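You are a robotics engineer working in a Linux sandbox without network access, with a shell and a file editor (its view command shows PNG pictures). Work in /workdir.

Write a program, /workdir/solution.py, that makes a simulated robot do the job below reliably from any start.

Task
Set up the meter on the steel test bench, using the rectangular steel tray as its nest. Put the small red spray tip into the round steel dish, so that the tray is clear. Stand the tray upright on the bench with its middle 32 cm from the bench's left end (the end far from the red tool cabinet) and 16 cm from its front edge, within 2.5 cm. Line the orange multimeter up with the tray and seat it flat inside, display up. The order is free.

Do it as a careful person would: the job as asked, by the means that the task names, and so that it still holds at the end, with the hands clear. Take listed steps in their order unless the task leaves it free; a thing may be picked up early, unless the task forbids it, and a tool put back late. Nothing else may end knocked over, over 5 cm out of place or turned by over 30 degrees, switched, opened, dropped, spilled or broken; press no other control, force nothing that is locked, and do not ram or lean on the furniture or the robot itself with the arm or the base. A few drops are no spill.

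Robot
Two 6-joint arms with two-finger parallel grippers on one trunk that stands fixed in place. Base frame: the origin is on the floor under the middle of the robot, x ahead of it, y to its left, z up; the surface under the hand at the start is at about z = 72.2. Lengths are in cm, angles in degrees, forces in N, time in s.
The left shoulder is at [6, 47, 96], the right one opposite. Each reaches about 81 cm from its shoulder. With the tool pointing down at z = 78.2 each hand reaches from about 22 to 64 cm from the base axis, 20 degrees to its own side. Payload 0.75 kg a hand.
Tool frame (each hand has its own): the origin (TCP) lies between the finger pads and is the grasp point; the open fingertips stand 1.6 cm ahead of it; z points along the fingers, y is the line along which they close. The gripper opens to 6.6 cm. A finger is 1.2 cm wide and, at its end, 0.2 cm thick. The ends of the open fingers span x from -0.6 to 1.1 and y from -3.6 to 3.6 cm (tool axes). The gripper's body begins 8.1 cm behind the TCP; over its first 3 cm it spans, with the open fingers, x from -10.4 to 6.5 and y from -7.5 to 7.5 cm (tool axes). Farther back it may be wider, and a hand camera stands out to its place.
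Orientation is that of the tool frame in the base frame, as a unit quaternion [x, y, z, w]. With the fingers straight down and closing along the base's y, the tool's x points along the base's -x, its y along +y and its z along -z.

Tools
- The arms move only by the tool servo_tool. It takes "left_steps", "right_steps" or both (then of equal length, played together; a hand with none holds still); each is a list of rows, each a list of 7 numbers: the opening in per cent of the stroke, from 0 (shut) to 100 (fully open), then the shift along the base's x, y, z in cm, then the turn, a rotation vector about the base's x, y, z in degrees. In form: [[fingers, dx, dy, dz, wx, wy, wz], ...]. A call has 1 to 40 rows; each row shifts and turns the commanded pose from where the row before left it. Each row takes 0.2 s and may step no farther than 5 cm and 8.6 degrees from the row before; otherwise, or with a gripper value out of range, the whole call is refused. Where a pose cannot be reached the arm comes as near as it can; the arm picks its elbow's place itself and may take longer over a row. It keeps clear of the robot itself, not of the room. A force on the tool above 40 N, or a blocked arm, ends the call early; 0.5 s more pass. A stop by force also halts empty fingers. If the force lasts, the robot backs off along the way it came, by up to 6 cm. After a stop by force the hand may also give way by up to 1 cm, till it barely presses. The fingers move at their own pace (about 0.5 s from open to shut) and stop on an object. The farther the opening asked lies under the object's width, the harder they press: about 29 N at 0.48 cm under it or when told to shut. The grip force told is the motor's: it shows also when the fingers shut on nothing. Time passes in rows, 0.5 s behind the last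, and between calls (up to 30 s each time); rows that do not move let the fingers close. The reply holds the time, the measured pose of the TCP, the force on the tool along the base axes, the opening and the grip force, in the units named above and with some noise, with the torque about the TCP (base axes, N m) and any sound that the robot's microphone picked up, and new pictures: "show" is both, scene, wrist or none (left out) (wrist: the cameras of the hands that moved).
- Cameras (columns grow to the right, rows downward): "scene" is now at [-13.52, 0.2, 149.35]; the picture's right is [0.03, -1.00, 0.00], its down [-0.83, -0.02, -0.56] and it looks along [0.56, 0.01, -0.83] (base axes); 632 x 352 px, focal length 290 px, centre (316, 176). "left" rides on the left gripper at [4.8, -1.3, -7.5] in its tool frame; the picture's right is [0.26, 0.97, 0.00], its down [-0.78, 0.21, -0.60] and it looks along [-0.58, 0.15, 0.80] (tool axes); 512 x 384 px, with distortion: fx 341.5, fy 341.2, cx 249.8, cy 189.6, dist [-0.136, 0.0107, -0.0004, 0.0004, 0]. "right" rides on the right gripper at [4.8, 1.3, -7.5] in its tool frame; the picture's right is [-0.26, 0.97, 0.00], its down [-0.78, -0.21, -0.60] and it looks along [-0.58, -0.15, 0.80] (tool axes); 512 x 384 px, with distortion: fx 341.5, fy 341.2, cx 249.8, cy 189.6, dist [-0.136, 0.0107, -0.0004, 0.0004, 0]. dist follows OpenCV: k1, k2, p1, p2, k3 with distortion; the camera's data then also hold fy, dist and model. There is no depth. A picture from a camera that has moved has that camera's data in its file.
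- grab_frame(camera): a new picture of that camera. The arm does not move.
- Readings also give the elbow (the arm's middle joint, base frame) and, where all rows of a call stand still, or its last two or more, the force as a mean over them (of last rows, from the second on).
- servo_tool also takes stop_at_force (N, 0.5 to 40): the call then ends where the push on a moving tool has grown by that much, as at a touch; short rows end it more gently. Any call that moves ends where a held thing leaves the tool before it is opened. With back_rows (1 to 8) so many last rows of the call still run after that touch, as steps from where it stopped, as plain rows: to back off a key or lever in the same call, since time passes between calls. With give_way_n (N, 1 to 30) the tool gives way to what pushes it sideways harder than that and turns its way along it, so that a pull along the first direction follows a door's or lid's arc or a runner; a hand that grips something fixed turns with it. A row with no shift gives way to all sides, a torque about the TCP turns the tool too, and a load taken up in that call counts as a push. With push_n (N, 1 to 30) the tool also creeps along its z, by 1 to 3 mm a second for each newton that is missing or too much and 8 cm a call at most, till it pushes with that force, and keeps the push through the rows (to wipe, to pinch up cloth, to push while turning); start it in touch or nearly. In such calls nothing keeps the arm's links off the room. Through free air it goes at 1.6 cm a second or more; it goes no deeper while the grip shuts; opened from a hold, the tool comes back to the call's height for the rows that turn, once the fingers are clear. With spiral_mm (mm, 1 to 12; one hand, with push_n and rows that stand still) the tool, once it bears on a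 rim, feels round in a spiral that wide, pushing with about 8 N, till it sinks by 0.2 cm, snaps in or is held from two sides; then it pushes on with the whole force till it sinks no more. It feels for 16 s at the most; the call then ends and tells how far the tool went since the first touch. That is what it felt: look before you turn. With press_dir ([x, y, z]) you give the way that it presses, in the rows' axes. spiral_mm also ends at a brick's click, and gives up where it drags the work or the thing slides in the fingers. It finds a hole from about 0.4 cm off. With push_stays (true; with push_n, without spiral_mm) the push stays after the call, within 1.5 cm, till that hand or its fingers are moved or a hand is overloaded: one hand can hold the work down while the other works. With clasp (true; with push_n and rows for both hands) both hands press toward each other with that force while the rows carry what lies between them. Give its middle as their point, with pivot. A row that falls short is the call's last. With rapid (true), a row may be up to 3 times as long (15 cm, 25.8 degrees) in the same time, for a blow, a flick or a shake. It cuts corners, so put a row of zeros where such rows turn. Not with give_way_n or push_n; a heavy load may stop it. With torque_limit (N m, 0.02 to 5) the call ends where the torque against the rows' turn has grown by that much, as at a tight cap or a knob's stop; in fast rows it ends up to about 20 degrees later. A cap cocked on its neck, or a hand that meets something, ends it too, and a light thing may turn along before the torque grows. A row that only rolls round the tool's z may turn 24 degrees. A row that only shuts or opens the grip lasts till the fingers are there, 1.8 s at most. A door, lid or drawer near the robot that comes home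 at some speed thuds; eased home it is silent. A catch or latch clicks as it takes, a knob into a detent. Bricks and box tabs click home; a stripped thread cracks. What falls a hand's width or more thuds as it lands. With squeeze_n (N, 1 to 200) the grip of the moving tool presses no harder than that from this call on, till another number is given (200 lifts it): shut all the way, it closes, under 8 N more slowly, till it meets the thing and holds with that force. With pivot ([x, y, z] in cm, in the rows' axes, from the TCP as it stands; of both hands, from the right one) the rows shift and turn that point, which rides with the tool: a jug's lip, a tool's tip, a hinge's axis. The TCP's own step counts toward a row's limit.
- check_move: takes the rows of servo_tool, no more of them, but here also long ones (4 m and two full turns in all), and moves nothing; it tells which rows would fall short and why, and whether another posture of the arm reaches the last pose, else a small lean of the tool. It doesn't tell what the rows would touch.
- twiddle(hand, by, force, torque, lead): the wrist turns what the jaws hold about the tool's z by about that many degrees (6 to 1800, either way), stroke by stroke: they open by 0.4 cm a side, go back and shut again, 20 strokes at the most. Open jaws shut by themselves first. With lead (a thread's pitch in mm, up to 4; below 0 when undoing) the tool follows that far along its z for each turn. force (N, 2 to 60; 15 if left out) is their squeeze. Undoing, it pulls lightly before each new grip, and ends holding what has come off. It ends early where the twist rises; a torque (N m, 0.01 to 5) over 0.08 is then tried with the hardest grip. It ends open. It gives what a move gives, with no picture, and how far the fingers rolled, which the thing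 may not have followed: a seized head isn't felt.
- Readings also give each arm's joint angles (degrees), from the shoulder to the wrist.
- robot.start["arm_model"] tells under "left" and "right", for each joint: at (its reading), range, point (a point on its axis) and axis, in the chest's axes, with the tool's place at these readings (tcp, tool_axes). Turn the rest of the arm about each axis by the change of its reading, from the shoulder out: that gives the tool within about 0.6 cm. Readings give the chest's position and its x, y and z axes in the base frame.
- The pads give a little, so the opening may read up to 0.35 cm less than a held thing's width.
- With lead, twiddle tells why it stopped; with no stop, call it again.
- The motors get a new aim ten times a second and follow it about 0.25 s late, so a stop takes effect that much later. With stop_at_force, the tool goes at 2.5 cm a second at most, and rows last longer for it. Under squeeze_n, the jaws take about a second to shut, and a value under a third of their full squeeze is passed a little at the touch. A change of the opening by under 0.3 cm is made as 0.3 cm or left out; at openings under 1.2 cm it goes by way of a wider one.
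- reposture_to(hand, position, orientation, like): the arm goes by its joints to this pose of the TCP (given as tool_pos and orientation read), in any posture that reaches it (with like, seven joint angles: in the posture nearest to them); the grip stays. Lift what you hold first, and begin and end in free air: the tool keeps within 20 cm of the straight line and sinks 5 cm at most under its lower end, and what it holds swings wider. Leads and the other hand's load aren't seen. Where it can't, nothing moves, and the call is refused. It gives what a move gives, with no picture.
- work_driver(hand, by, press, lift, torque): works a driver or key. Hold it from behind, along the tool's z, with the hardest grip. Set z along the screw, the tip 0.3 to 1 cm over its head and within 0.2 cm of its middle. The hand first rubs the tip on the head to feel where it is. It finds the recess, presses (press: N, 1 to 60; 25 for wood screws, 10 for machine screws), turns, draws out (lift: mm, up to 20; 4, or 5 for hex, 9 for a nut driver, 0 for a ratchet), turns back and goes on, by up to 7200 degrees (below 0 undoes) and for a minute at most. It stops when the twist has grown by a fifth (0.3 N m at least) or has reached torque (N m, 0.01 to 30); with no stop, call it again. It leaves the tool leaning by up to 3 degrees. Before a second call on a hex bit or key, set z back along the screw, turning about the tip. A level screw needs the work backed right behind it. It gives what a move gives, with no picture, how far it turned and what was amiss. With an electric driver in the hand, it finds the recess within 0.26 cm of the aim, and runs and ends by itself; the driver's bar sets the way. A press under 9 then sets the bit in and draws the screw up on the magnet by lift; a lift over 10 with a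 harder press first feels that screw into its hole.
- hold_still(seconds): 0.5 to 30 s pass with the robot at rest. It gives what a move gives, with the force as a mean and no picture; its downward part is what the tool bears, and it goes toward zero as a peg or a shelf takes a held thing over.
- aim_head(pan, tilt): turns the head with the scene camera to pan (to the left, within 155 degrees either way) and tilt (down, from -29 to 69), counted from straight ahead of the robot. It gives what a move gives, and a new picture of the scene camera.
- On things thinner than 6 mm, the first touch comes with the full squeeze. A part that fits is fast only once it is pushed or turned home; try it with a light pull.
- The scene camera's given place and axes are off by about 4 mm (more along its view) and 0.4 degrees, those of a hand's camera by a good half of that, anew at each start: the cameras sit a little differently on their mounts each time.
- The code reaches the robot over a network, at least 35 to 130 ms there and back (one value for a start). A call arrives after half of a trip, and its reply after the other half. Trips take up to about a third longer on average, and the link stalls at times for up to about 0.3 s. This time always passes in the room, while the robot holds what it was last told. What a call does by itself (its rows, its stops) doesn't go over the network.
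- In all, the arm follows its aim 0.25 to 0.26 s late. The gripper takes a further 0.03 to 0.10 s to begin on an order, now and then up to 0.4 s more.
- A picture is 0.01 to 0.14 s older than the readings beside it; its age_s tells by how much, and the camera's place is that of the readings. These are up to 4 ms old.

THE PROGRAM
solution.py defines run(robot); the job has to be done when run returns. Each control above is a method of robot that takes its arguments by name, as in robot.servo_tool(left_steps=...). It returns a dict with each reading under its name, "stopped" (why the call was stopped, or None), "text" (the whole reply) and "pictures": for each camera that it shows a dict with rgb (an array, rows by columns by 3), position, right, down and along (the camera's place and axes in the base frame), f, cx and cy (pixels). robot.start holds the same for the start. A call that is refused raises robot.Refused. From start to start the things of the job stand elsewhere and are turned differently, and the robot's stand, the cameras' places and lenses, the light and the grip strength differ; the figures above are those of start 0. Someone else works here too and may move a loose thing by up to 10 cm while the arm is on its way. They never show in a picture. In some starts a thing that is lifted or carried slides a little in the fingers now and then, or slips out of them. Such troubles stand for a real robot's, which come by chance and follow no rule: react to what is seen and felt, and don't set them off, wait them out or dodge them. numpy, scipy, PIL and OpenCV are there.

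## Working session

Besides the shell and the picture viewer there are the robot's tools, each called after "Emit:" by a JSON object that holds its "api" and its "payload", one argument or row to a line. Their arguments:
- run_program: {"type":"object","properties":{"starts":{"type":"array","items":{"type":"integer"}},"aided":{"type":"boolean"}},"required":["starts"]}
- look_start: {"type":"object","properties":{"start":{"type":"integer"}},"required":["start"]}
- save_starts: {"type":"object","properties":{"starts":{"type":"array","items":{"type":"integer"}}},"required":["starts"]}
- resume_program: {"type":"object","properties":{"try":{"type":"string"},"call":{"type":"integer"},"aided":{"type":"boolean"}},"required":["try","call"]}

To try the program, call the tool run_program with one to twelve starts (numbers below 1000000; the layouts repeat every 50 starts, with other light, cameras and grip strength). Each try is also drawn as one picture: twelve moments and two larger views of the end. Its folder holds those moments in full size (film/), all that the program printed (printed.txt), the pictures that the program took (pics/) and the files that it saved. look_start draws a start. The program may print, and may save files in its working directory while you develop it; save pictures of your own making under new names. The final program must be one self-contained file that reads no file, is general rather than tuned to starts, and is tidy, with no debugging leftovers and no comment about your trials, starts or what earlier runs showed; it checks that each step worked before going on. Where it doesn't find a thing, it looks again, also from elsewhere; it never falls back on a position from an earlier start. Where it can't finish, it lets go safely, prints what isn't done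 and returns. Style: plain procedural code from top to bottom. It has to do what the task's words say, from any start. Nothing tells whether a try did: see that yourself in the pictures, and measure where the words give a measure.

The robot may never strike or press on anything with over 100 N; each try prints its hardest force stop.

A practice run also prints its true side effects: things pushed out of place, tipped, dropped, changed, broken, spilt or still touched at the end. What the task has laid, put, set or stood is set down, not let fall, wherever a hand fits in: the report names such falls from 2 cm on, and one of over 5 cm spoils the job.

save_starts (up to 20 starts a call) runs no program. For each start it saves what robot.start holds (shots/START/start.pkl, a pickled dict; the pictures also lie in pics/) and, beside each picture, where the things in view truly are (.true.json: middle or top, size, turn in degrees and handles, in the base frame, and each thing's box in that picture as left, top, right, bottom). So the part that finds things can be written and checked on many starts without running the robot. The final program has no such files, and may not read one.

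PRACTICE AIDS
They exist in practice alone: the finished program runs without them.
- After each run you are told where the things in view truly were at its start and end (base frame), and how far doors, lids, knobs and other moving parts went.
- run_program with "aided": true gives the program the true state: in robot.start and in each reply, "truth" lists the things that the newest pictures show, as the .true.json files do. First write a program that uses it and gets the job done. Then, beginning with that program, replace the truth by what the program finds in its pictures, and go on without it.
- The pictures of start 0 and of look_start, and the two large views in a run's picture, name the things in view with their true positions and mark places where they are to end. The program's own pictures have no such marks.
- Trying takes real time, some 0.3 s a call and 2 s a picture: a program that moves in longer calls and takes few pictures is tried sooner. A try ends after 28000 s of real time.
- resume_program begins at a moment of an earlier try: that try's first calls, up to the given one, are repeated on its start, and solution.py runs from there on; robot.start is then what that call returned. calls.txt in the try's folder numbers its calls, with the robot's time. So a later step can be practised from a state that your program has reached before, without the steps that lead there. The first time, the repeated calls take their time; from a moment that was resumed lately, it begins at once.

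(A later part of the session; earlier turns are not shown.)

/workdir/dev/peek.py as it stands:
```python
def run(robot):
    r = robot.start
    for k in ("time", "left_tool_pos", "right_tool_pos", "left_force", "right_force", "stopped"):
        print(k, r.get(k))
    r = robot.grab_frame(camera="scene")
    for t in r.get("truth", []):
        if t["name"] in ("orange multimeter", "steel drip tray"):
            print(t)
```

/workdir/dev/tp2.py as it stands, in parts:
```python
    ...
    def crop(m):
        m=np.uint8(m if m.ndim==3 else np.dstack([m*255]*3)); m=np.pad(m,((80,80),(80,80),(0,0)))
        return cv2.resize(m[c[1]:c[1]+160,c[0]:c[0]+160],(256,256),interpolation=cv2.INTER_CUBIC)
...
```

Emit:
{"api": "run_program", "payload": {
  "starts": [111044,222001,333018,444012,555027,666035,777003,888049,999020,135007,246041,357015]
}}

```text
start 111044: the program ran to its end; ended at 262 s after 90 calls; force stops 0; side effects: none; picture: runs/072_start111044/film.png
truly, at the start (base frame, cm): red spray tip middle [42.0, 21.7, 74.0], turned -90.0 degrees; parts dish top [63.1, 17.2, 73.6], turned -97.0 degrees; steel drip tray middle [42.0, 21.7, 73.9], turned -90.0 degrees; the steel test bench top [47.0, 10.0, 72.2], turned -90.0 degrees; orange multimeter middle [37.7, -12.4, 75.0], turned -5.0 degrees; drip tray top [42.0, 21.7, 72.6], turned -90.0 degrees; steel parts dish middle [63.1, 17.2, 74.3], turned -97.0 degrees; black spray gun middle [55.3, -24.0, 73.8], turned -80.0 degrees; brass hose nipple middle [32.0, -41.2, 73.9], turned -50.0 degrees; brass hose union middle [46.0, -39.7, 73.7], turned -110.0 degrees
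truly, at the end (base frame, cm): red spray tip middle [64.0, 17.5, 75.0], turned -71.0 degrees; parts dish top [63.1, 17.2, 73.6], turned -97.0 degrees; steel drip tray middle [42.3, 4.9, 73.9], turned -90.0 degrees; the steel test bench top [47.0, 10.0, 72.2], turned -90.0 degrees; orange multimeter middle [42.4, 4.9, 75.4], turned -91.0 degrees; brass hose nipple middle [32.0, -41.2, 73.9], turned -50.0 degrees; motor shaft middle [37.8, -64.4, 83.5], turned to 0.0 degrees (shut 0.0, open 360.0); brass hose union middle [46.0, -39.7, 73.7], turned -110.0 degrees
truly, parts that move: motor shaft turns from 0 (shut) to 360 (open) degrees: 0 at the start, 0 to 0 on the way, 0 at the end
Done.

start 222001: the program ran to its end; ended at 200 s after 74 calls; force stops 0; side effects: none; picture: runs/072_start222001/film.png
truly, at the start (base frame, cm): red spray tip middle [47.0, 20.5, 74.0], turned -90.0 degrees; parts dish top [67.1, 14.0, 73.6], turned -113.0 degrees; steel drip tray middle [47.0, 20.5, 73.9], turned -90.0 degrees; the steel test bench top [52.0, 10.0, 72.2], turned -90.0 degrees; orange multimeter middle [38.0, -13.0, 75.0], turned 77.0 degrees; drip tray top [47.0, 20.5, 72.6], turned -90.0 degrees; brass hose nipple middle [37.0, -41.2, 73.9], turned -50.0 degrees; steel parts dish middle [67.1, 14.0, 74.3], turned -113.0 degrees; black spray gun middle [60.3, -25.2, 73.8], turned -80.0 degrees; brass hose union middle [51.0, -40.9, 73.7], turned -110.0 degrees
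truly, at the end (base frame, cm): red spray tip middle [66.5, 15.6, 75.0], turned -39.0 degrees; parts dish top [67.1, 14.0, 73.6], turned -113.0 degrees; steel drip tray middle [46.7, 4.5, 73.9], turned -88.0 degrees; the steel test bench top [52.0, 10.0, 72.2], turned -90.0 degrees; orange multimeter middle [46.7, 4.6, 75.4], turned 91.0 degrees; brass hose nipple middle [37.0, -41.2, 73.9], turned -50.0 degrees; motor shaft middle [42.8, -64.4, 83.5], turned to 0.0 degrees (shut 0.0, open 360.0); brass hose union middle [51.0, -40.9, 73.7], turned -110.0 degrees
truly, parts that move: motor shaft turns from 0 (shut) to 360 (open) degrees: 0 at the start, 0 to 0 on the way, 0 at the end
Done.

start 333018: the program ran to its end; ended at 179 s after 66 calls; force stops 0; side effects: none; picture: runs/072_start333018/film.png
truly, at the start (base frame, cm): red spray tip middle [42.0, 20.5, 74.0], turned -90.0 degrees; parts dish top [63.6, 8.9, 73.6], turned -4.0 degrees; steel drip tray middle [42.0, 20.5, 73.9], turned -90.0 degrees; the steel test bench top [47.0, 10.0, 72.2], turned -90.0 degrees; orange multimeter middle [34.4, -15.3, 75.0], turned -89.0 degrees; drip tray top [42.0, 20.5, 72.6], turned -90.0 degrees; steel parts dish middle [63.6, 8.9, 74.3], turned -4.0 degrees
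truly, at the end (base frame, cm): red spray tip middle [64.0, 8.8, 75.0], turned -31.0 degrees; parts dish top [63.6, 8.9, 73.6], turned -4.0 degrees; steel drip tray middle [42.6, 4.8, 73.9], turned -92.0 degrees; the steel test bench top [47.0, 10.0, 72.2], turned -90.0 degrees; orange multimeter middle [42.4, 4.8, 75.4], turned -92.0 degrees; brass hose nipple middle [32.0, -41.2, 73.9], turned -50.0 degrees; motor shaft middle [37.8, -64.4, 83.5], turned to 0.0 degrees (shut 0.0, open 360.0); brass hose union middle [46.0, -40.8, 73.7], turned -110.0 degrees
truly, parts that move: motor shaft turns from 0 (shut) to 360 (open) degrees: 0 at the start, 0 to 0 on the way, 0 at the end
Done.

start 444012: the program ran to its end; ended at 208 s after 72 calls; force stops 0; side effects: none; picture: runs/072_start444012/film.png
truly, at the start (base frame, cm): red spray tip middle [37.0, 13.0, 74.0], turned -90.0 degrees; parts dish top [58.1, 1.1, 73.6], turned 2.0 degrees; steel drip tray middle [37.0, 13.0, 73.9], turned -90.0 degrees; the steel test bench top [42.0, 10.0, 72.2], turned -90.0 degrees; orange multimeter middle [31.3, -26.7, 75.0], turned -158.0 degrees; drip tray top [37.0, 13.0, 72.6], turned -90.0 degrees; brass hose nipple middle [27.0, -41.2, 73.9], turned -50.0 degrees; steel parts dish middle [58.1, 1.1, 74.3], turned 2.0 degrees; black spray gun middle [50.3, -32.6, 73.8], turned -80.0 degrees; black filter housing middle [67.0, -27.3, 76.6], turned -90.0 degrees; brass hose union middle [41.0, -48.3, 73.7], turned -110.0 degrees
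truly, at the end (base frame, cm): red spray tip middle [56.6, 2.6, 75.0], turned -32.0 degrees; parts dish top [58.1, 1.1, 73.6], turned 2.0 degrees; steel drip tray middle [36.6, 4.8, 73.9], turned -90.0 degrees; the steel test bench top [42.0, 10.0, 72.2], turned -90.0 degrees; orange multimeter middle [36.6, 4.8, 75.4], turned -90.0 degrees; brass hose nipple middle [27.0, -41.2, 73.9], turned -50.0 degrees; motor shaft middle [32.8, -64.4, 83.5], turned to 0.0 degrees (shut 0.0, open 360.0); brass hose union middle [41.0, -48.3, 73.7], turned -110.0 degrees; black spray gun middle [50.3, -32.6, 73.8], turned -80.0 degrees
truly, parts that move: motor shaft turns from 0 (shut) to 360 (open) degrees: 0 at the start, 0 to 0 on the way, 0 at the end
Done.

start 555027: the program ran to its end; ended at 147 s after 57 calls; force stops 0; side effects: none; picture: runs/072_start555027/film.png
truly, at the start (base frame, cm): red spray tip middle [40.2, 22.0, 74.0], turned -90.0 degrees; parts dish top [57.6, 4.4, 73.6], turned -21.0 degrees; steel drip tray middle [40.2, 22.0, 73.9], turned -90.0 degrees; the steel test bench top [42.0, 15.0, 72.2], turned -90.0 degrees; orange multimeter middle [31.0, -15.5, 75.0], turned -113.0 degrees; drip tray top [40.2, 22.0, 72.6], turned -90.0 degrees; steel parts dish middle [57.6, 4.4, 74.3], turned -21.0 degrees; brass hose nipple middle [27.0, -36.2, 73.9], turned -50.0 degrees; black spray gun middle [53.5, -23.7, 73.8], turned -80.0 degrees; brass hose union middle [44.2, -39.4, 73.7], turned -110.0 degrees; black filter housing middle [70.2, -18.3, 76.6], turned -90.0 degrees; drive isolator middle [73.6, -11.1, 120.9], turned to 0.0 degrees (shut 0.0, open 90.0)
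truly, at the end (base frame, cm): red spray tip middle [57.9, 4.4, 75.0], turned -34.0 degrees; parts dish top [57.6, 4.4, 73.6], turned -21.0 degrees; steel drip tray middle [36.8, 10.0, 73.9], turned -90.0 degrees; the steel test bench top [42.0, 15.0, 72.2], turned -90.0 degrees; orange multimeter middle [36.7, 10.1, 75.4], turned -91.0 degrees; motor shaft middle [32.8, -59.4, 83.5], turned to 0.0 degrees (shut 0.0, open 360.0); brass hose nipple middle [27.0, -36.2, 73.9], turned -50.0 degrees; brass hose union middle [44.2, -39.4, 73.7], turned -110.0 degrees
truly, parts that move: drive isolator turns from 0 (shut) to 90 (open) degrees: 0 at the start, 0 to 0 on the way, 0 at the end; motor shaft turns from 0 (shut) to 360 (open) degrees: 0 at the start, 0 to 0 on the way, 0 at the end
Done.

start 666035: the program ran to its end; ended at 217 s after 82 calls; force stops 0; side effects: none; picture: runs/072_start666035/film.png
truly, at the start (base frame, cm): red spray tip middle [39.2, 17.0, 74.0], turned -90.0 degrees; parts dish top [53.8, -4.3, 73.6], turned 72.0 degrees; steel drip tray middle [39.2, 17.0, 73.9], turned -90.0 degrees; the steel test bench top [37.0, 10.0, 72.2], turned -90.0 degrees; orange multimeter middle [31.8, -19.5, 75.0], turned -120.0 degrees; drip tray top [39.2, 17.0, 72.6], turned -90.0 degrees; steel parts dish middle [53.8, -4.3, 74.3], turned 72.0 degrees; black spray gun middle [52.5, -28.7, 73.8], turned -80.0 degrees; drive isolator middle [68.6, -16.1, 120.9], turned to 0.0 degrees (shut 0.0, open 90.0); brass hose nipple middle [22.0, -41.2, 73.9], turned -50.0 degrees; black filter housing middle [69.2, -23.3, 76.6], turned -90.0 degrees; brass hose union middle [43.2, -44.4, 73.7], turned -110.0 degrees
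truly, at the end (base frame, cm): red spray tip middle [52.6, -5.9, 75.0], turned -111.0 degrees; parts dish top [53.8, -4.3, 73.6], turned 72.0 degrees; steel drip tray middle [31.5, 4.9, 73.9], turned -90.0 degrees; the steel test bench top [37.0, 10.0, 72.2], turned -90.0 degrees; orange multimeter middle [31.4, 5.0, 75.4], turned -90.0 degrees; brass hose nipple middle [22.0, -41.2, 73.9], turned -50.0 degrees; motor shaft middle [27.8, -64.4, 83.5], turned to 0.0 degrees (shut 0.0, open 360.0); brass hose union middle [43.2, -44.4, 73.7], turned -110.0 degrees; black spray gun middle [52.5, -28.7, 73.8], turned -80.0 degrees
truly, parts that move: drive isolator turns from 0 (shut) to 90 (open) degrees: 0 at the start, 0 to 0 on the way, 0 at the end; motor shaft turns from 0 (shut) to 360 (open) degrees: 0 at the start, 0 to 0 on the way, 0 at the end
Done.

start 777003: the program ran to its end; ended at 183 s after 67 calls; force stops 0; side effects: none; picture: runs/072_start777003/film.png
truly, at the start (base frame, cm): red spray tip middle [44.5, 22.0, 74.0], turned -90.0 degrees; parts dish top [64.5, 7.0, 73.6], turned -90.0 degrees; steel drip tray middle [44.5, 22.0, 73.9], turned -90.0 degrees; the steel test bench top [42.0, 15.0, 72.2], turned -90.0 degrees; orange multimeter middle [38.1, -18.4, 75.0], turned -27.0 degrees; drip tray top [44.5, 22.0, 72.6], turned -90.0 degrees
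truly, at the end (base frame, cm): red spray tip middle [64.1, 9.8, 75.0], turned -24.0 degrees; parts dish top [64.8, 7.2, 73.6], turned -85.0 degrees; steel drip tray middle [37.6, 10.2, 73.9], turned -90.0 degrees; the steel test bench top [42.0, 15.0, 72.2], turned -90.0 degrees; orange multimeter middle [37.5, 10.3, 75.4], turned -90.0 degrees; motor shaft middle [32.8, -59.4, 83.5], turned to 0.0 degrees (shut 0.0, open 360.0); brass hose nipple middle [27.0, -36.2, 73.9], turned -50.0 degrees; brass hose union middle [48.5, -39.4, 73.7], turned -110.0 degrees
truly, parts that move: motor shaft turns from 0 (shut) to 360 (open) degrees: 0 at the start, 0 to 0 on the way, 0 at the end
Done.

start 888049: the program ran to its end; ended at 226 s after 77 calls; force stops 0; side effects: none; picture: runs/072_start888049/film.png
truly, at the start (base frame, cm): red spray tip middle [40.0, 22.0, 74.0], turned -90.0 degrees; parts dish top [60.0, 7.0, 73.6], turned -90.0 degrees; steel drip tray middle [40.0, 22.0, 73.9], turned -90.0 degrees; the steel test bench top [37.0, 15.0, 72.2], turned -90.0 degrees; orange multimeter middle [33.9, -7.7, 75.0], turned 31.0 degrees; drip tray top [40.0, 22.0, 72.6], turned -90.0 degrees; steel parts dish middle [60.0, 7.0, 74.3], turned -90.0 degrees; black spray gun middle [53.3, -23.7, 73.8], turned -80.0 degrees; drive isolator middle [68.6, -11.1, 120.9], turned to 0.0 degrees (shut 0.0, open 90.0); brass hose nipple middle [22.0, -36.2, 73.9], turned -50.0 degrees; brass hose union middle [44.0, -39.4, 73.7], turned -110.0 degrees; black filter housing middle [70.0, -18.3, 76.6], turned -90.0 degrees
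truly, at the end (base frame, cm): red spray tip middle [59.6, 6.6, 75.0], turned -117.0 degrees; parts dish top [60.0, 7.0, 73.6], turned -90.0 degrees; steel drip tray middle [32.2, 9.7, 73.9], turned -90.0 degrees; the steel test bench top [37.0, 15.0, 72.2], turned -90.0 degrees; orange multimeter middle [32.3, 9.7, 75.4], turned 90.0 degrees; motor shaft middle [27.8, -59.4, 83.5], turned to 0.0 degrees (shut 0.0, open 360.0); brass hose nipple middle [22.0, -36.2, 73.9], turned -50.0 degrees; brass hose union middle [44.0, -39.4, 73.7], turned -110.0 degrees; speed dial of the drive middle [67.5, -59.6, 113.9], turned to 0.0 degrees (shut 0.0, open 240.0)
truly, parts that move: drive isolator turns from 0 (shut) to 90 (open) degrees: 0 at the start, 0 to 0 on the way, 0 at the end; motor shaft turns from 0 (shut) to 360 (open) degrees: 0 at the start, 0 to 0 on the way, 0 at the end; speed dial of the drive turns from 0 (shut) to 240 (open) degrees: 0 at the start, 0 to 0 on the way, 0 at the end
Done.

start 999020: the program ran to its end; ended at 203 s after 75 calls; force stops 0; side effects: none; picture: runs/072_start999020/film.png
truly, at the start (base frame, cm): red spray tip middle [37.0, 20.0, 74.0], turned -90.0 degrees; parts dish top [56.1, -2.6, 73.6], turned -13.0 degrees; steel drip tray middle [37.0, 20.0, 73.9], turned -90.0 degrees; the steel test bench top [42.0, 10.0, 72.2], turned -90.0 degrees; orange multimeter middle [30.7, -9.9, 75.0], turned -88.0 degrees; drip tray top [37.0, 20.0, 72.6], turned -90.0 degrees; steel parts dish middle [56.1, -2.6, 74.3], turned -13.0 degrees; black spray gun middle [50.3, -25.6, 73.8], turned -80.0 degrees; black filter housing middle [67.0, -20.3, 76.6], turned -90.0 degrees; brass hose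 union middle [41.0, -41.3, 73.7], turned -110.0 degrees; brass hose nipple middle [27.0, -41.2, 73.9], turned -50.0 degrees
truly, at the end (base frame, cm): red spray tip middle [55.7, -2.4, 75.0], turned -91.0 degrees; parts dish top [56.1, -2.6, 73.6], turned -13.0 degrees; steel drip tray middle [36.9, 4.8, 73.9], turned -90.0 degrees; the steel test bench top [42.0, 10.0, 72.2], turned -90.0 degrees; orange multimeter middle [36.3, 5.0, 75.4], turned -89.0 degrees; brass hose nipple middle [27.0, -41.2, 73.9], turned -50.0 degrees; motor shaft middle [32.8, -64.4, 83.5], turned to 0.0 degrees (shut 0.0, open 360.0); brass hose union middle [41.0, -41.3, 73.7], turned -110.0 degrees; black spray gun middle [50.3, -25.6, 73.8], turned -80.0 degrees
truly, parts that move: motor shaft turns from 0 (shut) to 360 (open) degrees: 0 at the start, 0 to 0 on the way, 0 at the end
Done.

start 135007: the program ran to its end; ended at 179 s after 65 calls; force stops 0; side effects: none; picture: runs/072_start135007/film.png
truly, at the start (base frame, cm): red spray tip middle [44.8, 27.0, 74.0], turned -90.0 degrees; parts dish top [64.8, 12.0, 73.6], turned -90.0 degrees; steel drip tray middle [44.8, 27.0, 73.9], turned -90.0 degrees; the steel test bench top [42.0, 20.0, 72.2], turned -90.0 degrees; orange multimeter middle [30.4, -3.6, 75.0], turned 16.0 degrees; drip tray top [44.8, 27.0, 72.6], turned -90.0 degrees; brass hose nipple middle [27.0, -31.2, 73.9], turned -50.0 degrees; steel parts dish middle [64.8, 12.0, 74.3], turned -90.0 degrees
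truly, at the end (base frame, cm): red spray tip middle [65.1, 11.9, 75.0], turned -30.0 degrees; parts dish top [64.8, 12.0, 73.6], turned -90.0 degrees; steel drip tray middle [36.8, 15.1, 73.9], turned -90.0 degrees; the steel test bench top [42.0, 20.0, 72.2], turned -90.0 degrees; orange multimeter middle [36.8, 15.0, 75.4], turned 90.0 degrees; motor shaft middle [32.8, -54.4, 83.5], turned to 0.0 degrees (shut 0.0, open 360.0); brass hose nipple middle [27.0, -31.2, 73.9], turned -50.0 degrees; brass hose union middle [48.8, -34.4, 73.7], turned -110.0 degrees
truly, parts that move: motor shaft turns from 0 (shut) to 360 (open) degrees: 0 at the start, 0 to 0 on the way, 0 at the end
Done.

start 246041: the program ran to its end; ended at 263 s after 93 calls; force stops 0; side effects: none; picture: runs/072_start246041/film.png
truly, at the start (base frame, cm): red spray tip middle [47.0, 19.8, 74.0], turned -90.0 degrees; parts dish top [65.3, 8.3, 73.6], turned -90.0 degrees; steel drip tray middle [47.0, 19.8, 73.9], turned -90.0 degrees; the steel test bench top [52.0, 10.0, 72.2], turned -90.0 degrees; orange multimeter middle [37.6, -14.1, 75.0], turned -120.0 degrees; drip tray top [47.0, 19.8, 72.6], turned -90.0 degrees; brass hose nipple middle [37.0, -41.2, 73.9], turned -50.0 degrees; steel parts dish middle [65.3, 8.3, 74.3], turned -90.0 degrees
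truly, at the end (base frame, cm): red spray tip middle [64.6, 10.1, 75.0], turned -48.0 degrees; parts dish top [65.3, 8.3, 73.6], turned -90.0 degrees; steel drip tray middle [47.4, 4.6, 73.9], turned -88.0 degrees; the steel test bench top [52.0, 10.0, 72.2], turned -90.0 degrees; orange multimeter middle [47.3, 4.6, 75.4], turned -87.0 degrees; brass hose nipple middle [37.0, -41.2, 73.9], turned -50.0 degrees; motor shaft middle [42.8, -64.4, 83.5], turned to 0.0 degrees (shut 0.0, open 360.0); brass hose union middle [51.0, -41.6, 73.7], turned -110.0 degrees
truly, parts that move: motor shaft turns from 0 (shut) to 360 (open) degrees: 0 at the start, 0 to 0 on the way, 0 at the end
Done.

start 357015: the program ran to its end; ended at 198 s after 70 calls; force stops 0; side effects: none; picture: runs/072_start357015/film.png
truly, at the start (base frame, cm): red spray tip middle [37.0, 26.3, 74.0], turned -90.0 degrees; parts dish top [58.0, 10.3, 73.6], turned 54.0 degrees; steel drip tray middle [37.0, 26.3, 73.9], turned -90.0 degrees; the steel test bench top [42.0, 15.0, 72.2], turned -90.0 degrees; orange multimeter middle [30.2, -10.9, 75.0], turned 67.0 degrees; drip tray top [37.0, 26.3, 72.6], turned -90.0 degrees; black spray gun middle [50.3, -19.4, 73.8], turned -80.0 degrees; steel parts dish middle [58.0, 10.3, 74.3], turned 54.0 degrees; black filter housing middle [67.0, -14.1, 76.6], turned -90.0 degrees; brass hose union middle [41.0, -35.1, 73.7], turned -110.0 degrees; brass hose nipple middle [27.0, -36.2, 73.9], turned -50.0 degrees; drive isolator middle [73.6, -11.1, 120.9], turned to 0.0 degrees (shut 0.0, open 90.0)
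truly, at the end (base frame, cm): red spray tip middle [58.5, 10.4, 75.0], turned -29.0 degrees; parts dish top [58.0, 10.3, 73.6], turned 54.0 degrees; steel drip tray middle [37.2, 9.8, 73.9], turned -90.0 degrees; the steel test bench top [42.0, 15.0, 72.2], turned -90.0 degrees; orange multimeter middle [37.2, 9.9, 75.4], turned 89.0 degrees; motor shaft middle [32.8, -59.4, 83.5], turned to 0.0 degrees (shut 0.0, open 360.0); brass hose nipple middle [27.0, -36.2, 73.9], turned -50.0 degrees; brass hose union middle [41.0, -35.1, 73.7], turned -110.0 degrees; black spray gun middle [50.3, -19.4, 73.8], turned -80.0 degrees
truly, parts that move: drive isolator turns from 0 (shut) to 90 (open) degrees: 0 at the start, 0 to 0 on the way, 0 at the end; motor shaft turns from 0 (shut) to 360 (open) degrees: 0 at the start, 0 to 0 on the way, 0 at the end
Done.
```

```bash
cd /workdir && md5sum solution.py dev/final_v2.py runs/072_start111044/solution.py && ls runs/072_start111044/film && python3 - <<'EOF'
import glob,re,os
from PIL import Image, ImageDraw
ds=sorted(glob.glob('/workdir/runs/072_*'))
for d in ds:
    calls=[l.split() for l in open(d+'/calls.txt') if l[0].isdigit()]
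    steps=[];cur=0
    for c in calls:
        if c[-1]=='aim_head': steps.append(cur);cur=0
        else: cur+=1
    pics=sorted(os.path.basename(p)[:-4] for p in glob.glob(d+'/pics/*.png'))
    seq=''
    by={}
    for p in pics:
        n,c=p.split('_'); by.setdefault(n,'');by[n]+=c[0]
    seq=''.join({'lr':'B','s':'|','l':'l','r':'r','rs':'R','ls':'L'}.get(v,'?') for n,v in sorted(by.items()) if n!='000')
    print(os.path.basename(d),steps,seq)
im=Image.open(ds[0]+'/film.png'); print(im.size)
EOF
```

```text
31935f486b8b68f9da6a75ebae67dd7a  solution.py
31935f486b8b68f9da6a75ebae67dd7a  dev/final_v2.py
31935f486b8b68f9da6a75ebae67dd7a  runs/072_start111044/solution.py
00_0s.png
01_26s.png
02_43s.png
03_61s.png
04_88s.png
05_100s.png
06_120s.png
07_141s.png
08_169s.png
09_191s.png
10_215s.png
11_262s.png
072_start111044 [1, 7, 7, 7, 7, 7, 9, 13, 21] |rR|rR|rR|lL|rR|ll|lll|||l|BBBBBBBB|l
072_start135007 [1, 7, 7, 9, 13, 20] |rR|lL|ll|lll|||l|BBBBBB|l
072_start222001 [1, 7, 7, 7, 9, 13, 21] |rR|rR|lL|ll|lll|||l|BBBBBBBB|l
072_start246041 [1, 3, 7, 7, 7, 7, 7, 9, 13, 20] |rR|rR|rR|rR|rR|lL|ll|lll|||l|BBBBBBB|l
072_start333018 [1, 7, 7, 9, 13, 21] |rR|rR|ll|lll|||l|BBBBBBB|l
072_start357015 [1, 3, 7, 7, 9, 13, 21] |lL|rR|rR|ll|lll|||l|BBBBBBB|l
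072_start444012 [1, 7, 7, 7, 9, 13, 19] |rR|rR|rR|ll|lll|||l|BBBBBB|l
072_start555027 [1, 7, 9, 13, 20] |rR|ll|lll|||l|BBBBBB|l
072_start666035 [1, 7, 7, 9, 13, 15, 21] |rR|rR|ll|rrr|||r|BBBB|BBBBBBBB|l
072_start777003 [1, 7, 7, 9, 13, 22] |rR|rR|ll|lll|||l|BBBBBBBB|l
072_start888049 [1, 3, 7, 7, 7, 9, 13, 20] |lL|rR|lL|rR|ll|lll|||l|BBBBBB|l
072_start999020 [1, 9, 13, 6, 7, 7, 23] |ll|rrr|||r|BBB|rR|rR|BBBBBBBBBB|l
(1280, 1000)
```

View /workdir/runs/072_start777003/film.png

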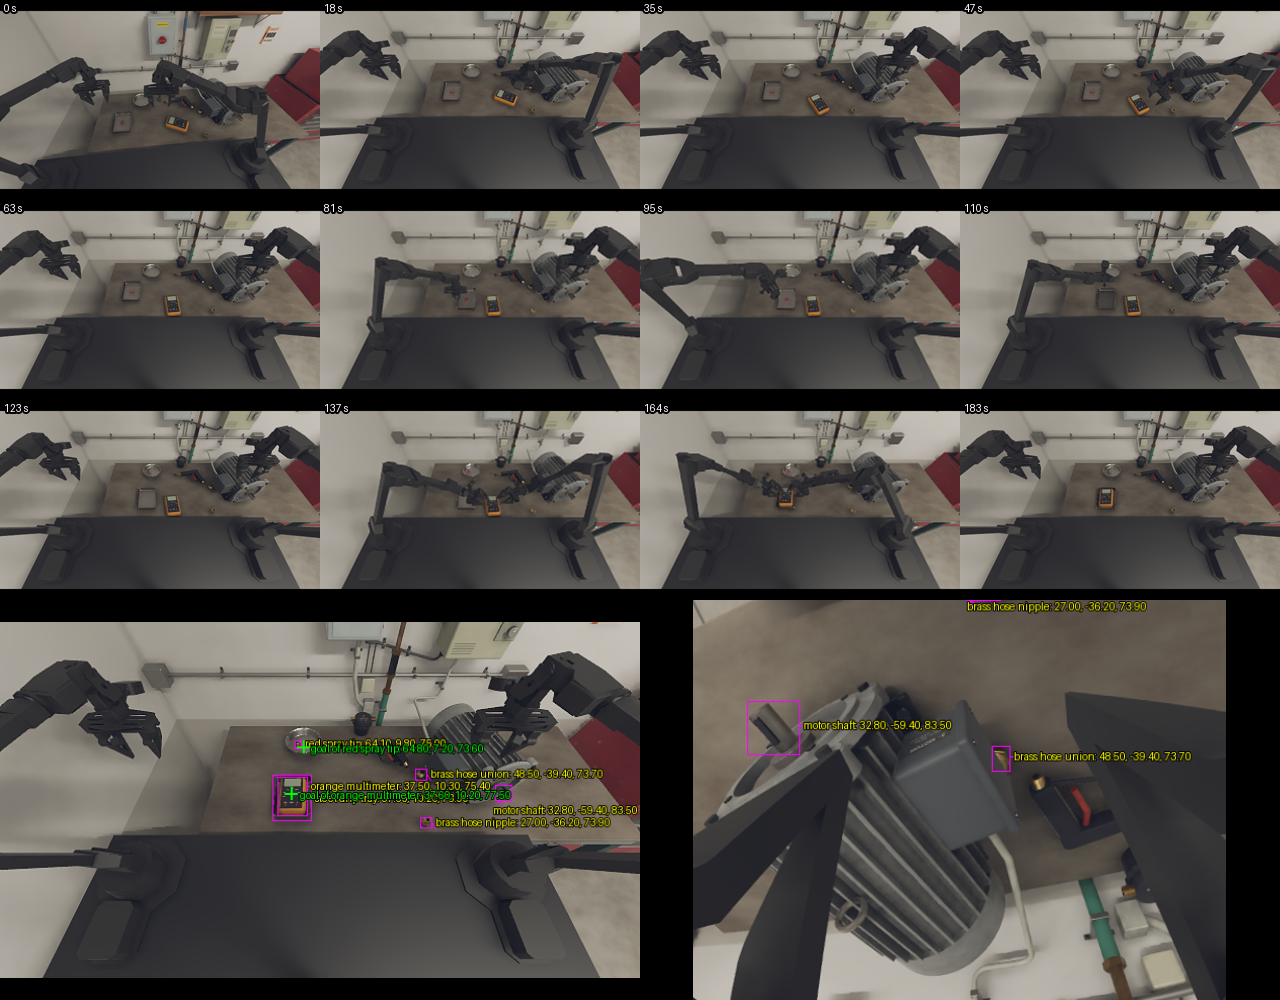

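```bash
cd /workdir && python3 - <<'EOF'
import glob,os
from PIL import Image, ImageDraw
ds=sorted(glob.glob('/workdir/runs/072_*'))
W=Image.new('RGB',(4*360,3*330))
for i,d in enumerate(ds):
    im=Image.open(sorted(glob.glob(d+'/film/*.png'))[-1]).convert('RGB'); w,h=im.size
    im=im.crop((int(w*.35),int(h*.26),int(w*.35)+int(w*.228),int(h*.26)+int(w*.209))).resize((360,330),Image.LANCZOS)
    ImageDraw.Draw(im).text((4,4),os.path.basename(d)[9:],fill='yellow'); W.paste(im,((i%4)*360,(i//4)*330))
W.save('/workdir/viz/ends72.png')
W=Image.new('RGB',(4*384,2*288))
for r,(s,k) in enumerate((('666035',4),('999020',3))):
    d='/workdir/runs/072_start'+s
    both=[p[:-9] for p in sorted(glob.glob(d+'/pics/*_left.png')) if os.path.exists(p[:-9]+'_right.png') and '/000' not in p]
    names=[both[k-2]+'_left.png',both[k-2]+'_right.png',both[k-1]+'_left.png',both[k-1]+'_right.png']
    for c,n in enumerate(names):
        im=Image.open(n).convert('RGB').resize((384,288)); ImageDraw.Draw(im).text((4,4),s+' '+os.path.basename(n),fill='yellow'); W.paste(im,(c*384,r*288))
W.save('/workdir/viz/broken72.png')
EOF
sed -n 36,62p runs/072_start666035/calls.txt | tr '\n' ';'; echo; sed -n 22,36p runs/072_start999020/calls.txt | tr '\n' ';'; echo; sed -n 26,46p runs/072_start777003/calls.txt | tr '\n' ';'
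```

```text
36 106.2 s servo_tool;37 108.4 s servo_tool;38 110.8 s servo_tool;39 113.3 s servo_tool;40 114.7 s servo_tool;41 119.0 s servo_tool;42 120.2 s aim_head;43 127.3 s servo_tool;44 132.8 s servo_tool;45 134.6 s servo_tool;46 136.2 s servo_tool;47 137.4 s servo_tool;48 138.6 s servo_tool;49 139.6 s servo_tool;50 140.7 s servo_tool;51 143.2 s servo_tool;52 145.4 s servo_tool;53 146.9 s servo_tool;54 148.3 s servo_tool;55 149.5 s servo_tool;56 151.4 s servo_tool;57 155.7 s servo_tool;58 156.8 s aim_head;59 164.4 s servo_tool;60 169.8 s servo_tool;61 171.7 s servo_tool;62 173.2 s servo_tool;
22 56.4 s servo_tool;23 58.0 s servo_tool;24 59.6 s servo_tool;25 63.8 s servo_tool;26 64.9 s aim_head;27 72.9 s servo_tool;28 78.0 s servo_tool;29 79.9 s servo_tool;30 81.6 s servo_tool;31 83.2 s servo_tool;32 87.3 s servo_tool;33 88.4 s aim_head;34 95.7 s servo_tool;35 100.7 s servo_tool;36 102.7 s servo_tool;
26 83.8 s servo_tool;27 87.2 s servo_tool;28 88.2 s aim_head;29 95.3 s servo_tool;30 99.1 s servo_tool;31 100.5 s servo_tool;32 102.3 s servo_tool;33 103.9 s servo_tool;34 105.5 s servo_tool;35 108.5 s servo_tool;36 110.2 s servo_tool;37 112.6 s servo_tool;38 114.6 s servo_tool;39 116.2 s servo_tool;40 117.6 s servo_tool;41 121.9 s servo_tool;42 122.9 s aim_head;43 130.5 s servo_tool;44 135.6 s servo_tool;45 137.3 s servo_tool;46 138.9 s servo_tool;
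```

View /workdir/viz/ends72.png

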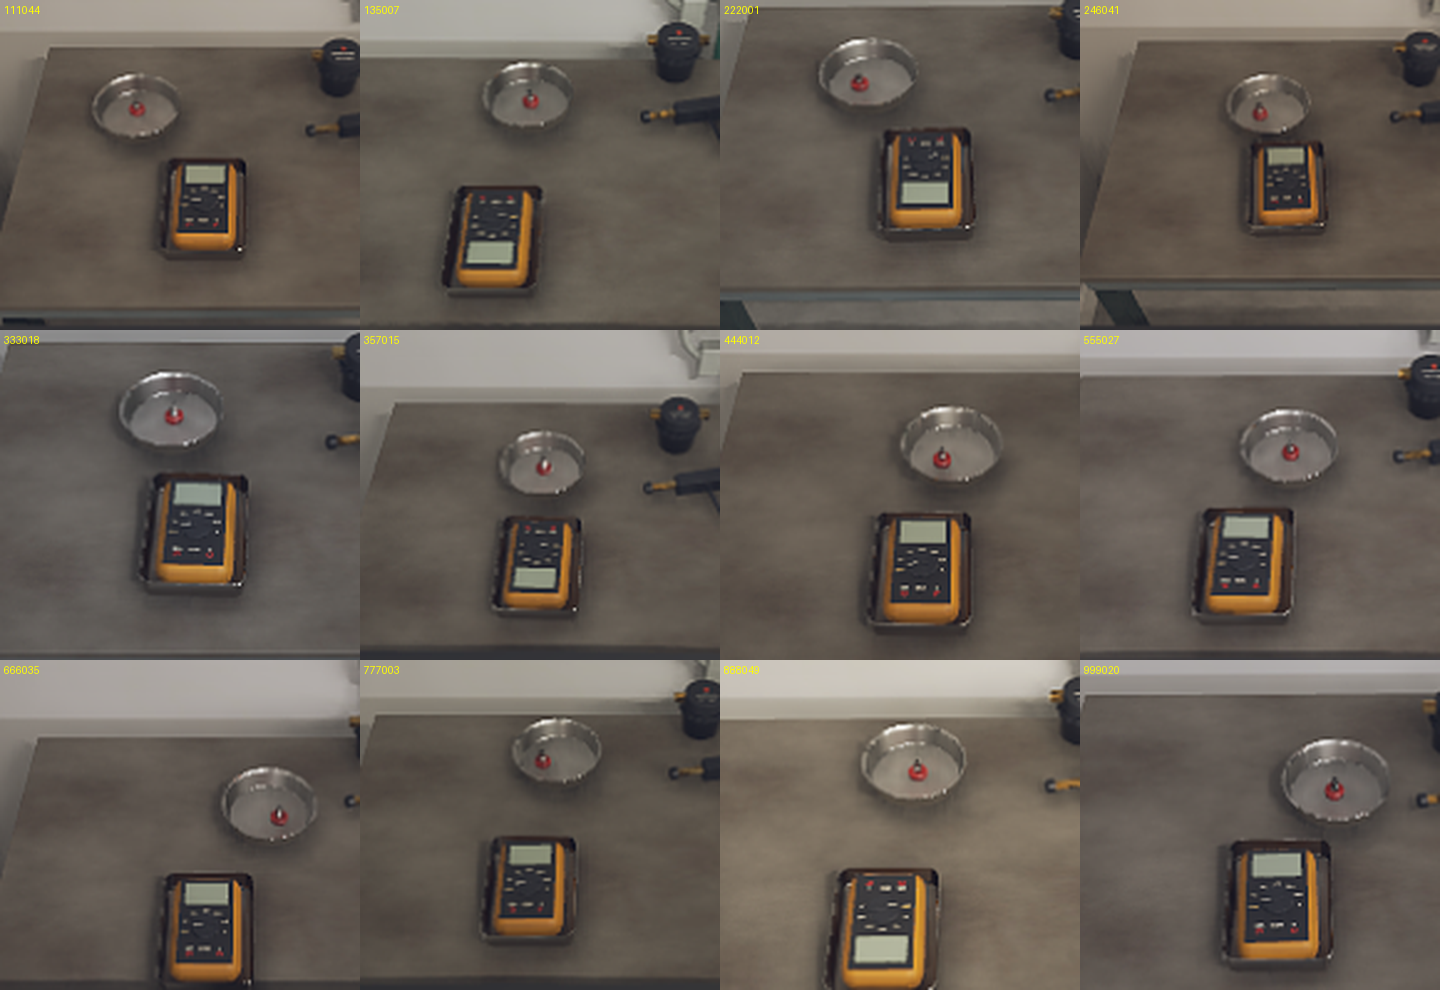

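View /workdir/viz/broken72.png

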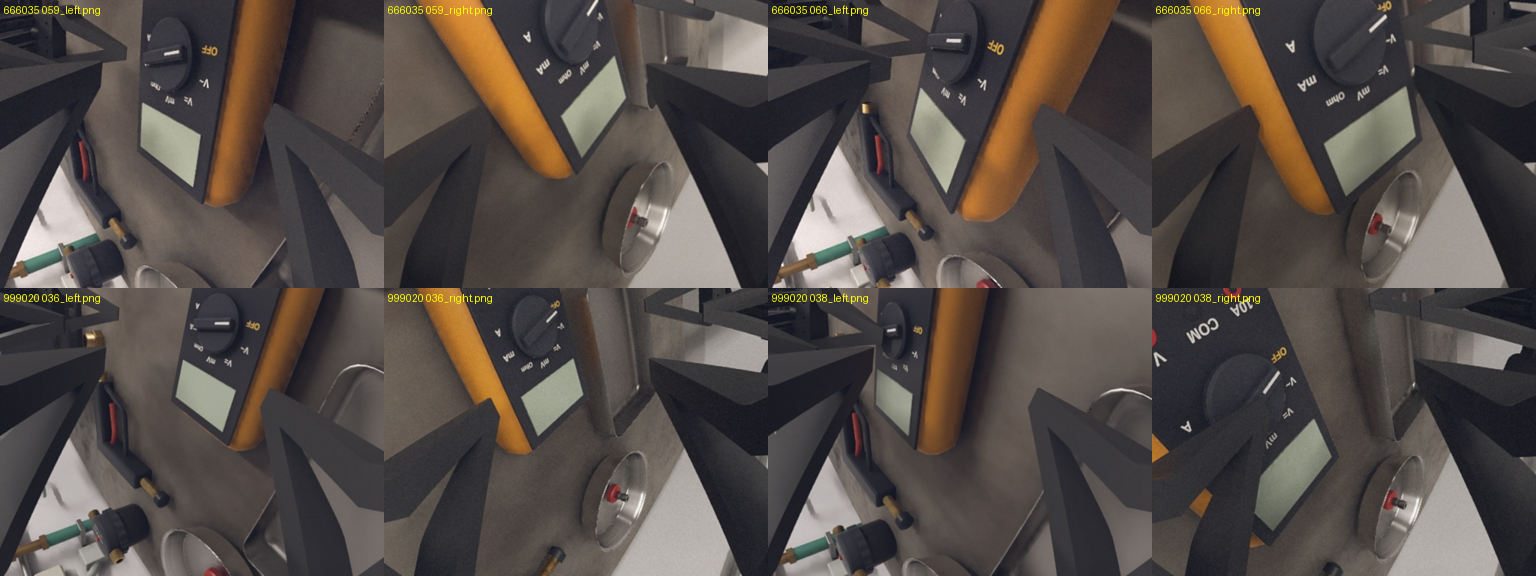

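```bash
cd /workdir && sed -i 's/("orange multimeter", "steel drip tray")/("orange multimeter", "steel drip tray", "steel parts dish")/' dev/peek.py && cp dev/peek.py solution.py
```

```text
(no output)
```

Emit:
{"api": "resume_program", "payload": {
  "try": "072_start999020",
  "call": 29,
  "aided": true
}}

```text
start 999020: the program ran to its end; ended at 80 s after 1 calls; force stops 0; side effects: multimeter is still touched; picture: runs/073_start999020/film.png
truly, at the start (base frame, cm): red spray tip middle [37.0, 20.0, 74.0], turned -90.0 degrees; parts dish top [56.1, -2.6, 73.6], turned -13.0 degrees; steel drip tray middle [37.0, 20.0, 73.9], turned -90.0 degrees; the steel test bench top [42.0, 10.0, 72.2], turned -90.0 degrees; orange multimeter middle [30.7, -9.9, 75.0], turned -88.0 degrees; drip tray top [37.0, 20.0, 72.6], turned -90.0 degrees; steel parts dish middle [56.1, -2.6, 74.3], turned -13.0 degrees; black spray gun middle [50.3, -25.6, 73.8], turned -80.0 degrees; black filter housing middle [67.0, -20.3, 76.6], turned -90.0 degrees; brass hose union middle [41.0, -41.3, 73.7], turned -110.0 degrees; brass hose nipple middle [27.0, -41.2, 73.9], turned -50.0 degrees
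truly, at the end (base frame, cm): red spray tip middle [55.7, -2.4, 75.0], turned -91.0 degrees; parts dish top [56.1, -2.6, 73.6], turned -13.0 degrees; steel drip tray middle [37.3, 4.9, 73.9], turned -89.0 degrees; the steel test bench top [42.0, 10.0, 72.2], turned -90.0 degrees; orange multimeter middle [32.4, -15.3, 75.0], turned -85.0 degrees; drip tray top [37.3, 4.9, 72.6], turned -89.0 degrees; steel parts dish middle [56.1, -2.6, 74.3], turned -13.0 degrees; black spray gun middle [50.3, -25.6, 73.8], turned -80.0 degrees; brass hose nipple middle [27.0, -41.2, 73.9], turned -50.0 degrees; brass hose union middle [41.0, -41.3, 73.7], turned -110.0 degrees; black filter housing middle [67.0, -20.3, 76.6], turned -90.0 degrees
truly, parts that move: motor shaft turns from 0 (shut) to 360 (open) degrees: 0 at the start, 0 to 0 on the way, 0 at the end
time 79.9
left_tool_pos [29.42, -4.52, 79.66]
right_tool_pos [31.8, -15.2, 81.12]
left_force [-7.2, 12.2, 7.4]
right_force [-8.3, -8.0, 25.7]
stopped None
{'name': 'steel drip tray', 'centre': [37.3, 4.9, 73.9], 'size': [13.0, 18.0, 3.5], 'yaw': -89.0, 'tilt': 0, 'foot_top_z': [72.2, 75.7]}
{'name': 'orange multimeter', 'centre': [32.4, -15.3, 75.0], 'size': [9.8, 16.0, 5.6], 'yaw': -85.0, 'tilt': 0, 'foot_top_z': [72.2, 77.8]}
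{'name': 'steel parts dish', 'centre': [56.1, -2.6, 74.3], 'size': [15.0, 14.6, 4.2], 'yaw': -13.0, 'tilt': 0, 'foot_top_z': [72.2, 76.4]}
```

Emit:
{"api": "resume_program", "payload": {
  "try": "072_start666035",
  "call": 51,
  "aided": true
}}

```text
start 666035: the program ran to its end; ended at 143 s after 1 calls; force stops 0; side effects: multimeter is still touched; picture: runs/074_start666035/film.png
truly, at the start (base frame, cm): red spray tip middle [39.2, 17.0, 74.0], turned -90.0 degrees; parts dish top [53.8, -4.3, 73.6], turned 72.0 degrees; steel drip tray middle [39.2, 17.0, 73.9], turned -90.0 degrees; the steel test bench top [37.0, 10.0, 72.2], turned -90.0 degrees; orange multimeter middle [31.8, -19.5, 75.0], turned -120.0 degrees; drip tray top [39.2, 17.0, 72.6], turned -90.0 degrees; steel parts dish middle [53.8, -4.3, 74.3], turned 72.0 degrees; black spray gun middle [52.5, -28.7, 73.8], turned -80.0 degrees; drive isolator middle [68.6, -16.1, 120.9], turned to 0.0 degrees (shut 0.0, open 90.0); brass hose nipple middle [22.0, -41.2, 73.9], turned -50.0 degrees; black filter housing middle [69.2, -23.3, 76.6], turned -90.0 degrees; brass hose union middle [43.2, -44.4, 73.7], turned -110.0 degrees
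truly, at the end (base frame, cm): red spray tip middle [52.6, -5.9, 75.0], turned -111.0 degrees; parts dish top [53.8, -4.3, 73.6], turned 72.0 degrees; steel drip tray middle [31.5, 4.9, 73.9], turned -90.0 degrees; the steel test bench top [37.0, 10.0, 72.2], turned -90.0 degrees; orange multimeter middle [29.7, -10.8, 79.3], turned -90.0 degrees; drip tray top [31.5, 4.9, 72.6], turned -90.0 degrees; steel parts dish middle [53.8, -4.3, 74.3], turned 72.0 degrees; brass hose nipple middle [22.0, -41.2, 73.9], turned -50.0 degrees; black spray gun middle [52.5, -28.7, 73.8], turned -80.0 degrees; brass hose union middle [43.2, -44.4, 73.7], turned -110.0 degrees; black filter housing middle [69.2, -23.3, 76.6], turned -90.0 degrees
truly, parts that move: drive isolator turns from 0 (shut) to 90 (open) degrees: 0 at the start, 0 to 0 on the way, 0 at the end; motor shaft turns from 0 (shut) to 360 (open) degrees: 0 at the start, 0 to 0 on the way, 0 at the end
time 143.2
left_tool_pos [30.64, -6.5, 84.81]
right_tool_pos [30.25, -14.8, 82.88]
left_force [11.5, -4.4, -11.6]
right_force [6.9, -7.5, -16.2]
stopped None
{'name': 'steel drip tray', 'centre': [31.5, 4.9, 73.9], 'size': [13.0, 18.0, 3.5], 'yaw': -90.0, 'tilt': 0, 'foot_top_z': [72.2, 75.7]}
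{'name': 'orange multimeter', 'centre': [29.7, -10.8, 79.3], 'size': [9.8, 16.0, 5.6], 'yaw': -90.0, 'tilt': 12, 'foot_top_z': [75.1, 83.6]}
{'name': 'steel parts dish', 'centre': [53.8, -4.3, 74.3], 'size': [15.0, 14.6, 4.2], 'yaw': 72.0, 'tilt': 0, 'foot_top_z': [72.2, 76.4]}
```

Emit:
{"api": "resume_program", "payload": {
  "try": "072_start777003",
  "call": 37,
  "aided": true
}}

```text
start 777003: the program ran to its end; ended at 113 s after 1 calls; force stops 0; side effects: nozzle red is still touched; picture: runs/075_start777003/film.png
truly, at the start (base frame, cm): red spray tip middle [44.5, 22.0, 74.0], turned -90.0 degrees; parts dish top [64.5, 7.0, 73.6], turned -90.0 degrees; steel drip tray middle [44.5, 22.0, 73.9], turned -90.0 degrees; the steel test bench top [42.0, 15.0, 72.2], turned -90.0 degrees; orange multimeter middle [38.1, -18.4, 75.0], turned -27.0 degrees; drip tray top [44.5, 22.0, 72.6], turned -90.0 degrees
truly, at the end (base frame, cm): red spray tip middle [64.0, 9.7, 78.7], turned -29.0 degrees; parts dish top [64.5, 7.0, 73.6], turned -90.0 degrees; steel drip tray middle [37.6, 10.1, 73.9], turned -90.0 degrees; the steel test bench top [42.0, 15.0, 72.2], turned -90.0 degrees; orange multimeter middle [31.5, -8.4, 75.0], turned -85.0 degrees; drip tray top [37.6, 10.1, 72.6], turned -90.0 degrees; steel parts dish middle [64.5, 7.0, 74.3], turned -90.0 degrees; black filter housing middle [74.5, -18.3, 76.6], turned -90.0 degrees; motor shaft middle [32.8, -59.4, 83.5], turned to 0.0 degrees (shut 0.0, open 360.0); brass hose nipple middle [27.0, -36.2, 73.9], turned -50.0 degrees; black spray gun middle [57.8, -23.7, 73.8], turned -80.0 degrees; brass hose union middle [48.5, -39.4, 73.7], turned -110.0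 degrees
truly, parts that move: motor shaft turns from 0 (shut) to 360 (open) degrees: 0 at the start, 0 to 0 on the way, 0 at the end
time 112.6
left_tool_pos [63.6, 8.48, 78.81]
right_tool_pos [27.85, -40.02, 107.14]
left_force [-24.9, 16.9, 3.7]
right_force [2.4, 0.0, -0.4]
stopped None
{'name': 'steel drip tray', 'centre': [37.6, 10.1, 73.9], 'size': [13.0, 18.0, 3.5], 'yaw': -90.0, 'tilt': 0, 'foot_top_z': [72.2, 75.7]}
{'name': 'orange multimeter', 'centre': [31.5, -8.4, 75.0], 'size': [9.8, 16.0, 5.6], 'yaw': -85.0, 'tilt': 0, 'foot_top_z': [72.2, 77.8]}
{'name': 'steel parts dish', 'centre': [64.5, 7.0, 74.3], 'size': [15.0, 14.6, 4.2], 'yaw': -90.0, 'tilt': 0, 'foot_top_z': [72.2, 76.4]}
```

Emit:
{"api": "resume_program", "payload": {
  "try": "072_start777003",
  "call": 39,
  "aided": true
}}

```text
start 777003: the program ran to its end; ended at 116 s after 1 calls; force stops 0; side effects: none; picture: runs/076_start777003/film.png
truly, at the start (base frame, cm): red spray tip middle [44.5, 22.0, 74.0], turned -90.0 degrees; parts dish top [64.5, 7.0, 73.6], turned -90.0 degrees; steel drip tray middle [44.5, 22.0, 73.9], turned -90.0 degrees; the steel test bench top [42.0, 15.0, 72.2], turned -90.0 degrees; orange multimeter middle [38.1, -18.4, 75.0], turned -27.0 degrees; drip tray top [44.5, 22.0, 72.6], turned -90.0 degrees
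truly, at the end (base frame, cm): red spray tip middle [64.0, 9.7, 75.0], turned -30.0 degrees; steel drip tray middle [37.6, 10.1, 73.9], turned -90.0 degrees; the steel test bench top [42.0, 15.0, 72.2], turned -90.0 degrees; orange multimeter middle [31.5, -8.4, 75.0], turned -85.0 degrees; drip tray top [37.6, 10.1, 72.6], turned -90.0 degrees; steel parts dish middle [64.5, 7.0, 74.3], turned -90.0 degrees; black filter housing middle [74.5, -18.3, 76.6], turned -90.0 degrees; motor shaft middle [32.8, -59.4, 83.5], turned to 0.0 degrees (shut 0.0, open 360.0); brass hose nipple middle [27.0, -36.2, 73.9], turned -50.0 degrees; black spray gun middle [57.8, -23.7, 73.8], turned -80.0 degrees; brass hose union middle [48.5, -39.4, 73.7], turned -110.0 degrees
truly, parts that move: motor shaft turns from 0 (shut) to 360 (open) degrees: 0 at the start, 0 to 0 on the way, 0 at the end
time 116.2
left_tool_pos [63.67, 8.4, 75.52]
right_tool_pos [27.87, -40.02, 107.17]
left_force [-10.6, 7.9, 5.1]
right_force [1.4, 0.0, -0.2]
stopped None
{'name': 'steel drip tray', 'centre': [37.6, 10.1, 73.9], 'size': [13.0, 18.0, 3.5], 'yaw': -90.0, 'tilt': 0, 'foot_top_z': [72.2, 75.7]}
{'name': 'orange multimeter', 'centre': [31.5, -8.4, 75.0], 'size': [9.8, 16.0, 5.6], 'yaw': -85.0, 'tilt': 0, 'foot_top_z': [72.2, 77.8]}
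{'name': 'steel parts dish', 'centre': [64.5, 7.0, 74.3], 'size': [15.0, 14.6, 4.2], 'yaw': -90.0, 'tilt': 0, 'foot_top_z': [72.2, 76.4]}
```

```bash
cd /workdir && cp dev/final_v2.py solution.py && md5sum solution.py
```

```text
31935f486b8b68f9da6a75ebae67dd7a  solution.py
```

```bash
cd /workdir && cp dev/peek.py solution.py
```

```text
(no output)
```

Emit:
{"api": "resume_program", "payload": {
  "try": "072_start777003",
  "call": 40,
  "aided": true
}}

```text
start 777003: the program ran to its end; ended at 118 s after 1 calls; force stops 0; side effects: none; picture: runs/077_start777003/film.png
truly, at the start (base frame, cm): red spray tip middle [44.5, 22.0, 74.0], turned -90.0 degrees; parts dish top [64.5, 7.0, 73.6], turned -90.0 degrees; steel drip tray middle [44.5, 22.0, 73.9], turned -90.0 degrees; the steel test bench top [42.0, 15.0, 72.2], turned -90.0 degrees; orange multimeter middle [38.1, -18.4, 75.0], turned -27.0 degrees; drip tray top [44.5, 22.0, 72.6], turned -90.0 degrees
truly, at the end (base frame, cm): red spray tip middle [64.1, 9.8, 75.0], turned -24.0 degrees; parts dish top [64.8, 7.2, 73.6], turned -85.0 degrees; steel drip tray middle [37.6, 10.1, 73.9], turned -90.0 degrees; the steel test bench top [42.0, 15.0, 72.2], turned -90.0 degrees; orange multimeter middle [31.5, -8.4, 75.0], turned -85.0 degrees; drip tray top [37.6, 10.1, 72.6], turned -90.0 degrees; steel parts dish middle [64.8, 7.2, 74.3], turned -85.0 degrees; motor shaft middle [32.8, -59.4, 83.5], turned to 0.0 degrees (shut 0.0, open 360.0); black filter housing middle [74.5, -18.3, 76.6], turned -90.0 degrees; brass hose nipple middle [27.0, -36.2, 73.9], turned -50.0 degrees; brass hose union middle [48.5, -39.4, 73.7], turned -110.0 degrees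; black spray gun middle [57.8, -23.7, 73.8], turned -80.0 degrees
truly, parts that move: motor shaft turns from 0 (shut) to 360 (open) degrees: 0 at the start, 0 to 0 on the way, 0 at the end
time 117.6
left_tool_pos [60.67, 10.19, 80.29]
right_tool_pos [27.84, -40.02, 107.15]
left_force [23.9, -16.8, -7.5]
right_force [2.3, -0.1, -0.4]
stopped None
{'name': 'steel drip tray', 'centre': [37.6, 10.1, 73.9], 'size': [13.0, 18.0, 3.5], 'yaw': -90.0, 'tilt': 0, 'foot_top_z': [72.2, 75.7]}
{'name': 'orange multimeter', 'centre': [31.5, -8.4, 75.0], 'size': [9.8, 16.0, 5.6], 'yaw': -85.0, 'tilt': 0, 'foot_top_z': [72.2, 77.8]}
{'name': 'steel parts dish', 'centre': [64.8, 7.2, 74.3], 'size': [15.0, 14.6, 4.2], 'yaw': -85.0, 'tilt': 0, 'foot_top_z': [72.2, 76.4]}
```

```bash
cd /workdir && cp dev/final_v2.py solution.py && md5sum solution.py
```

```text
31935f486b8b68f9da6a75ebae67dd7a  solution.py
```

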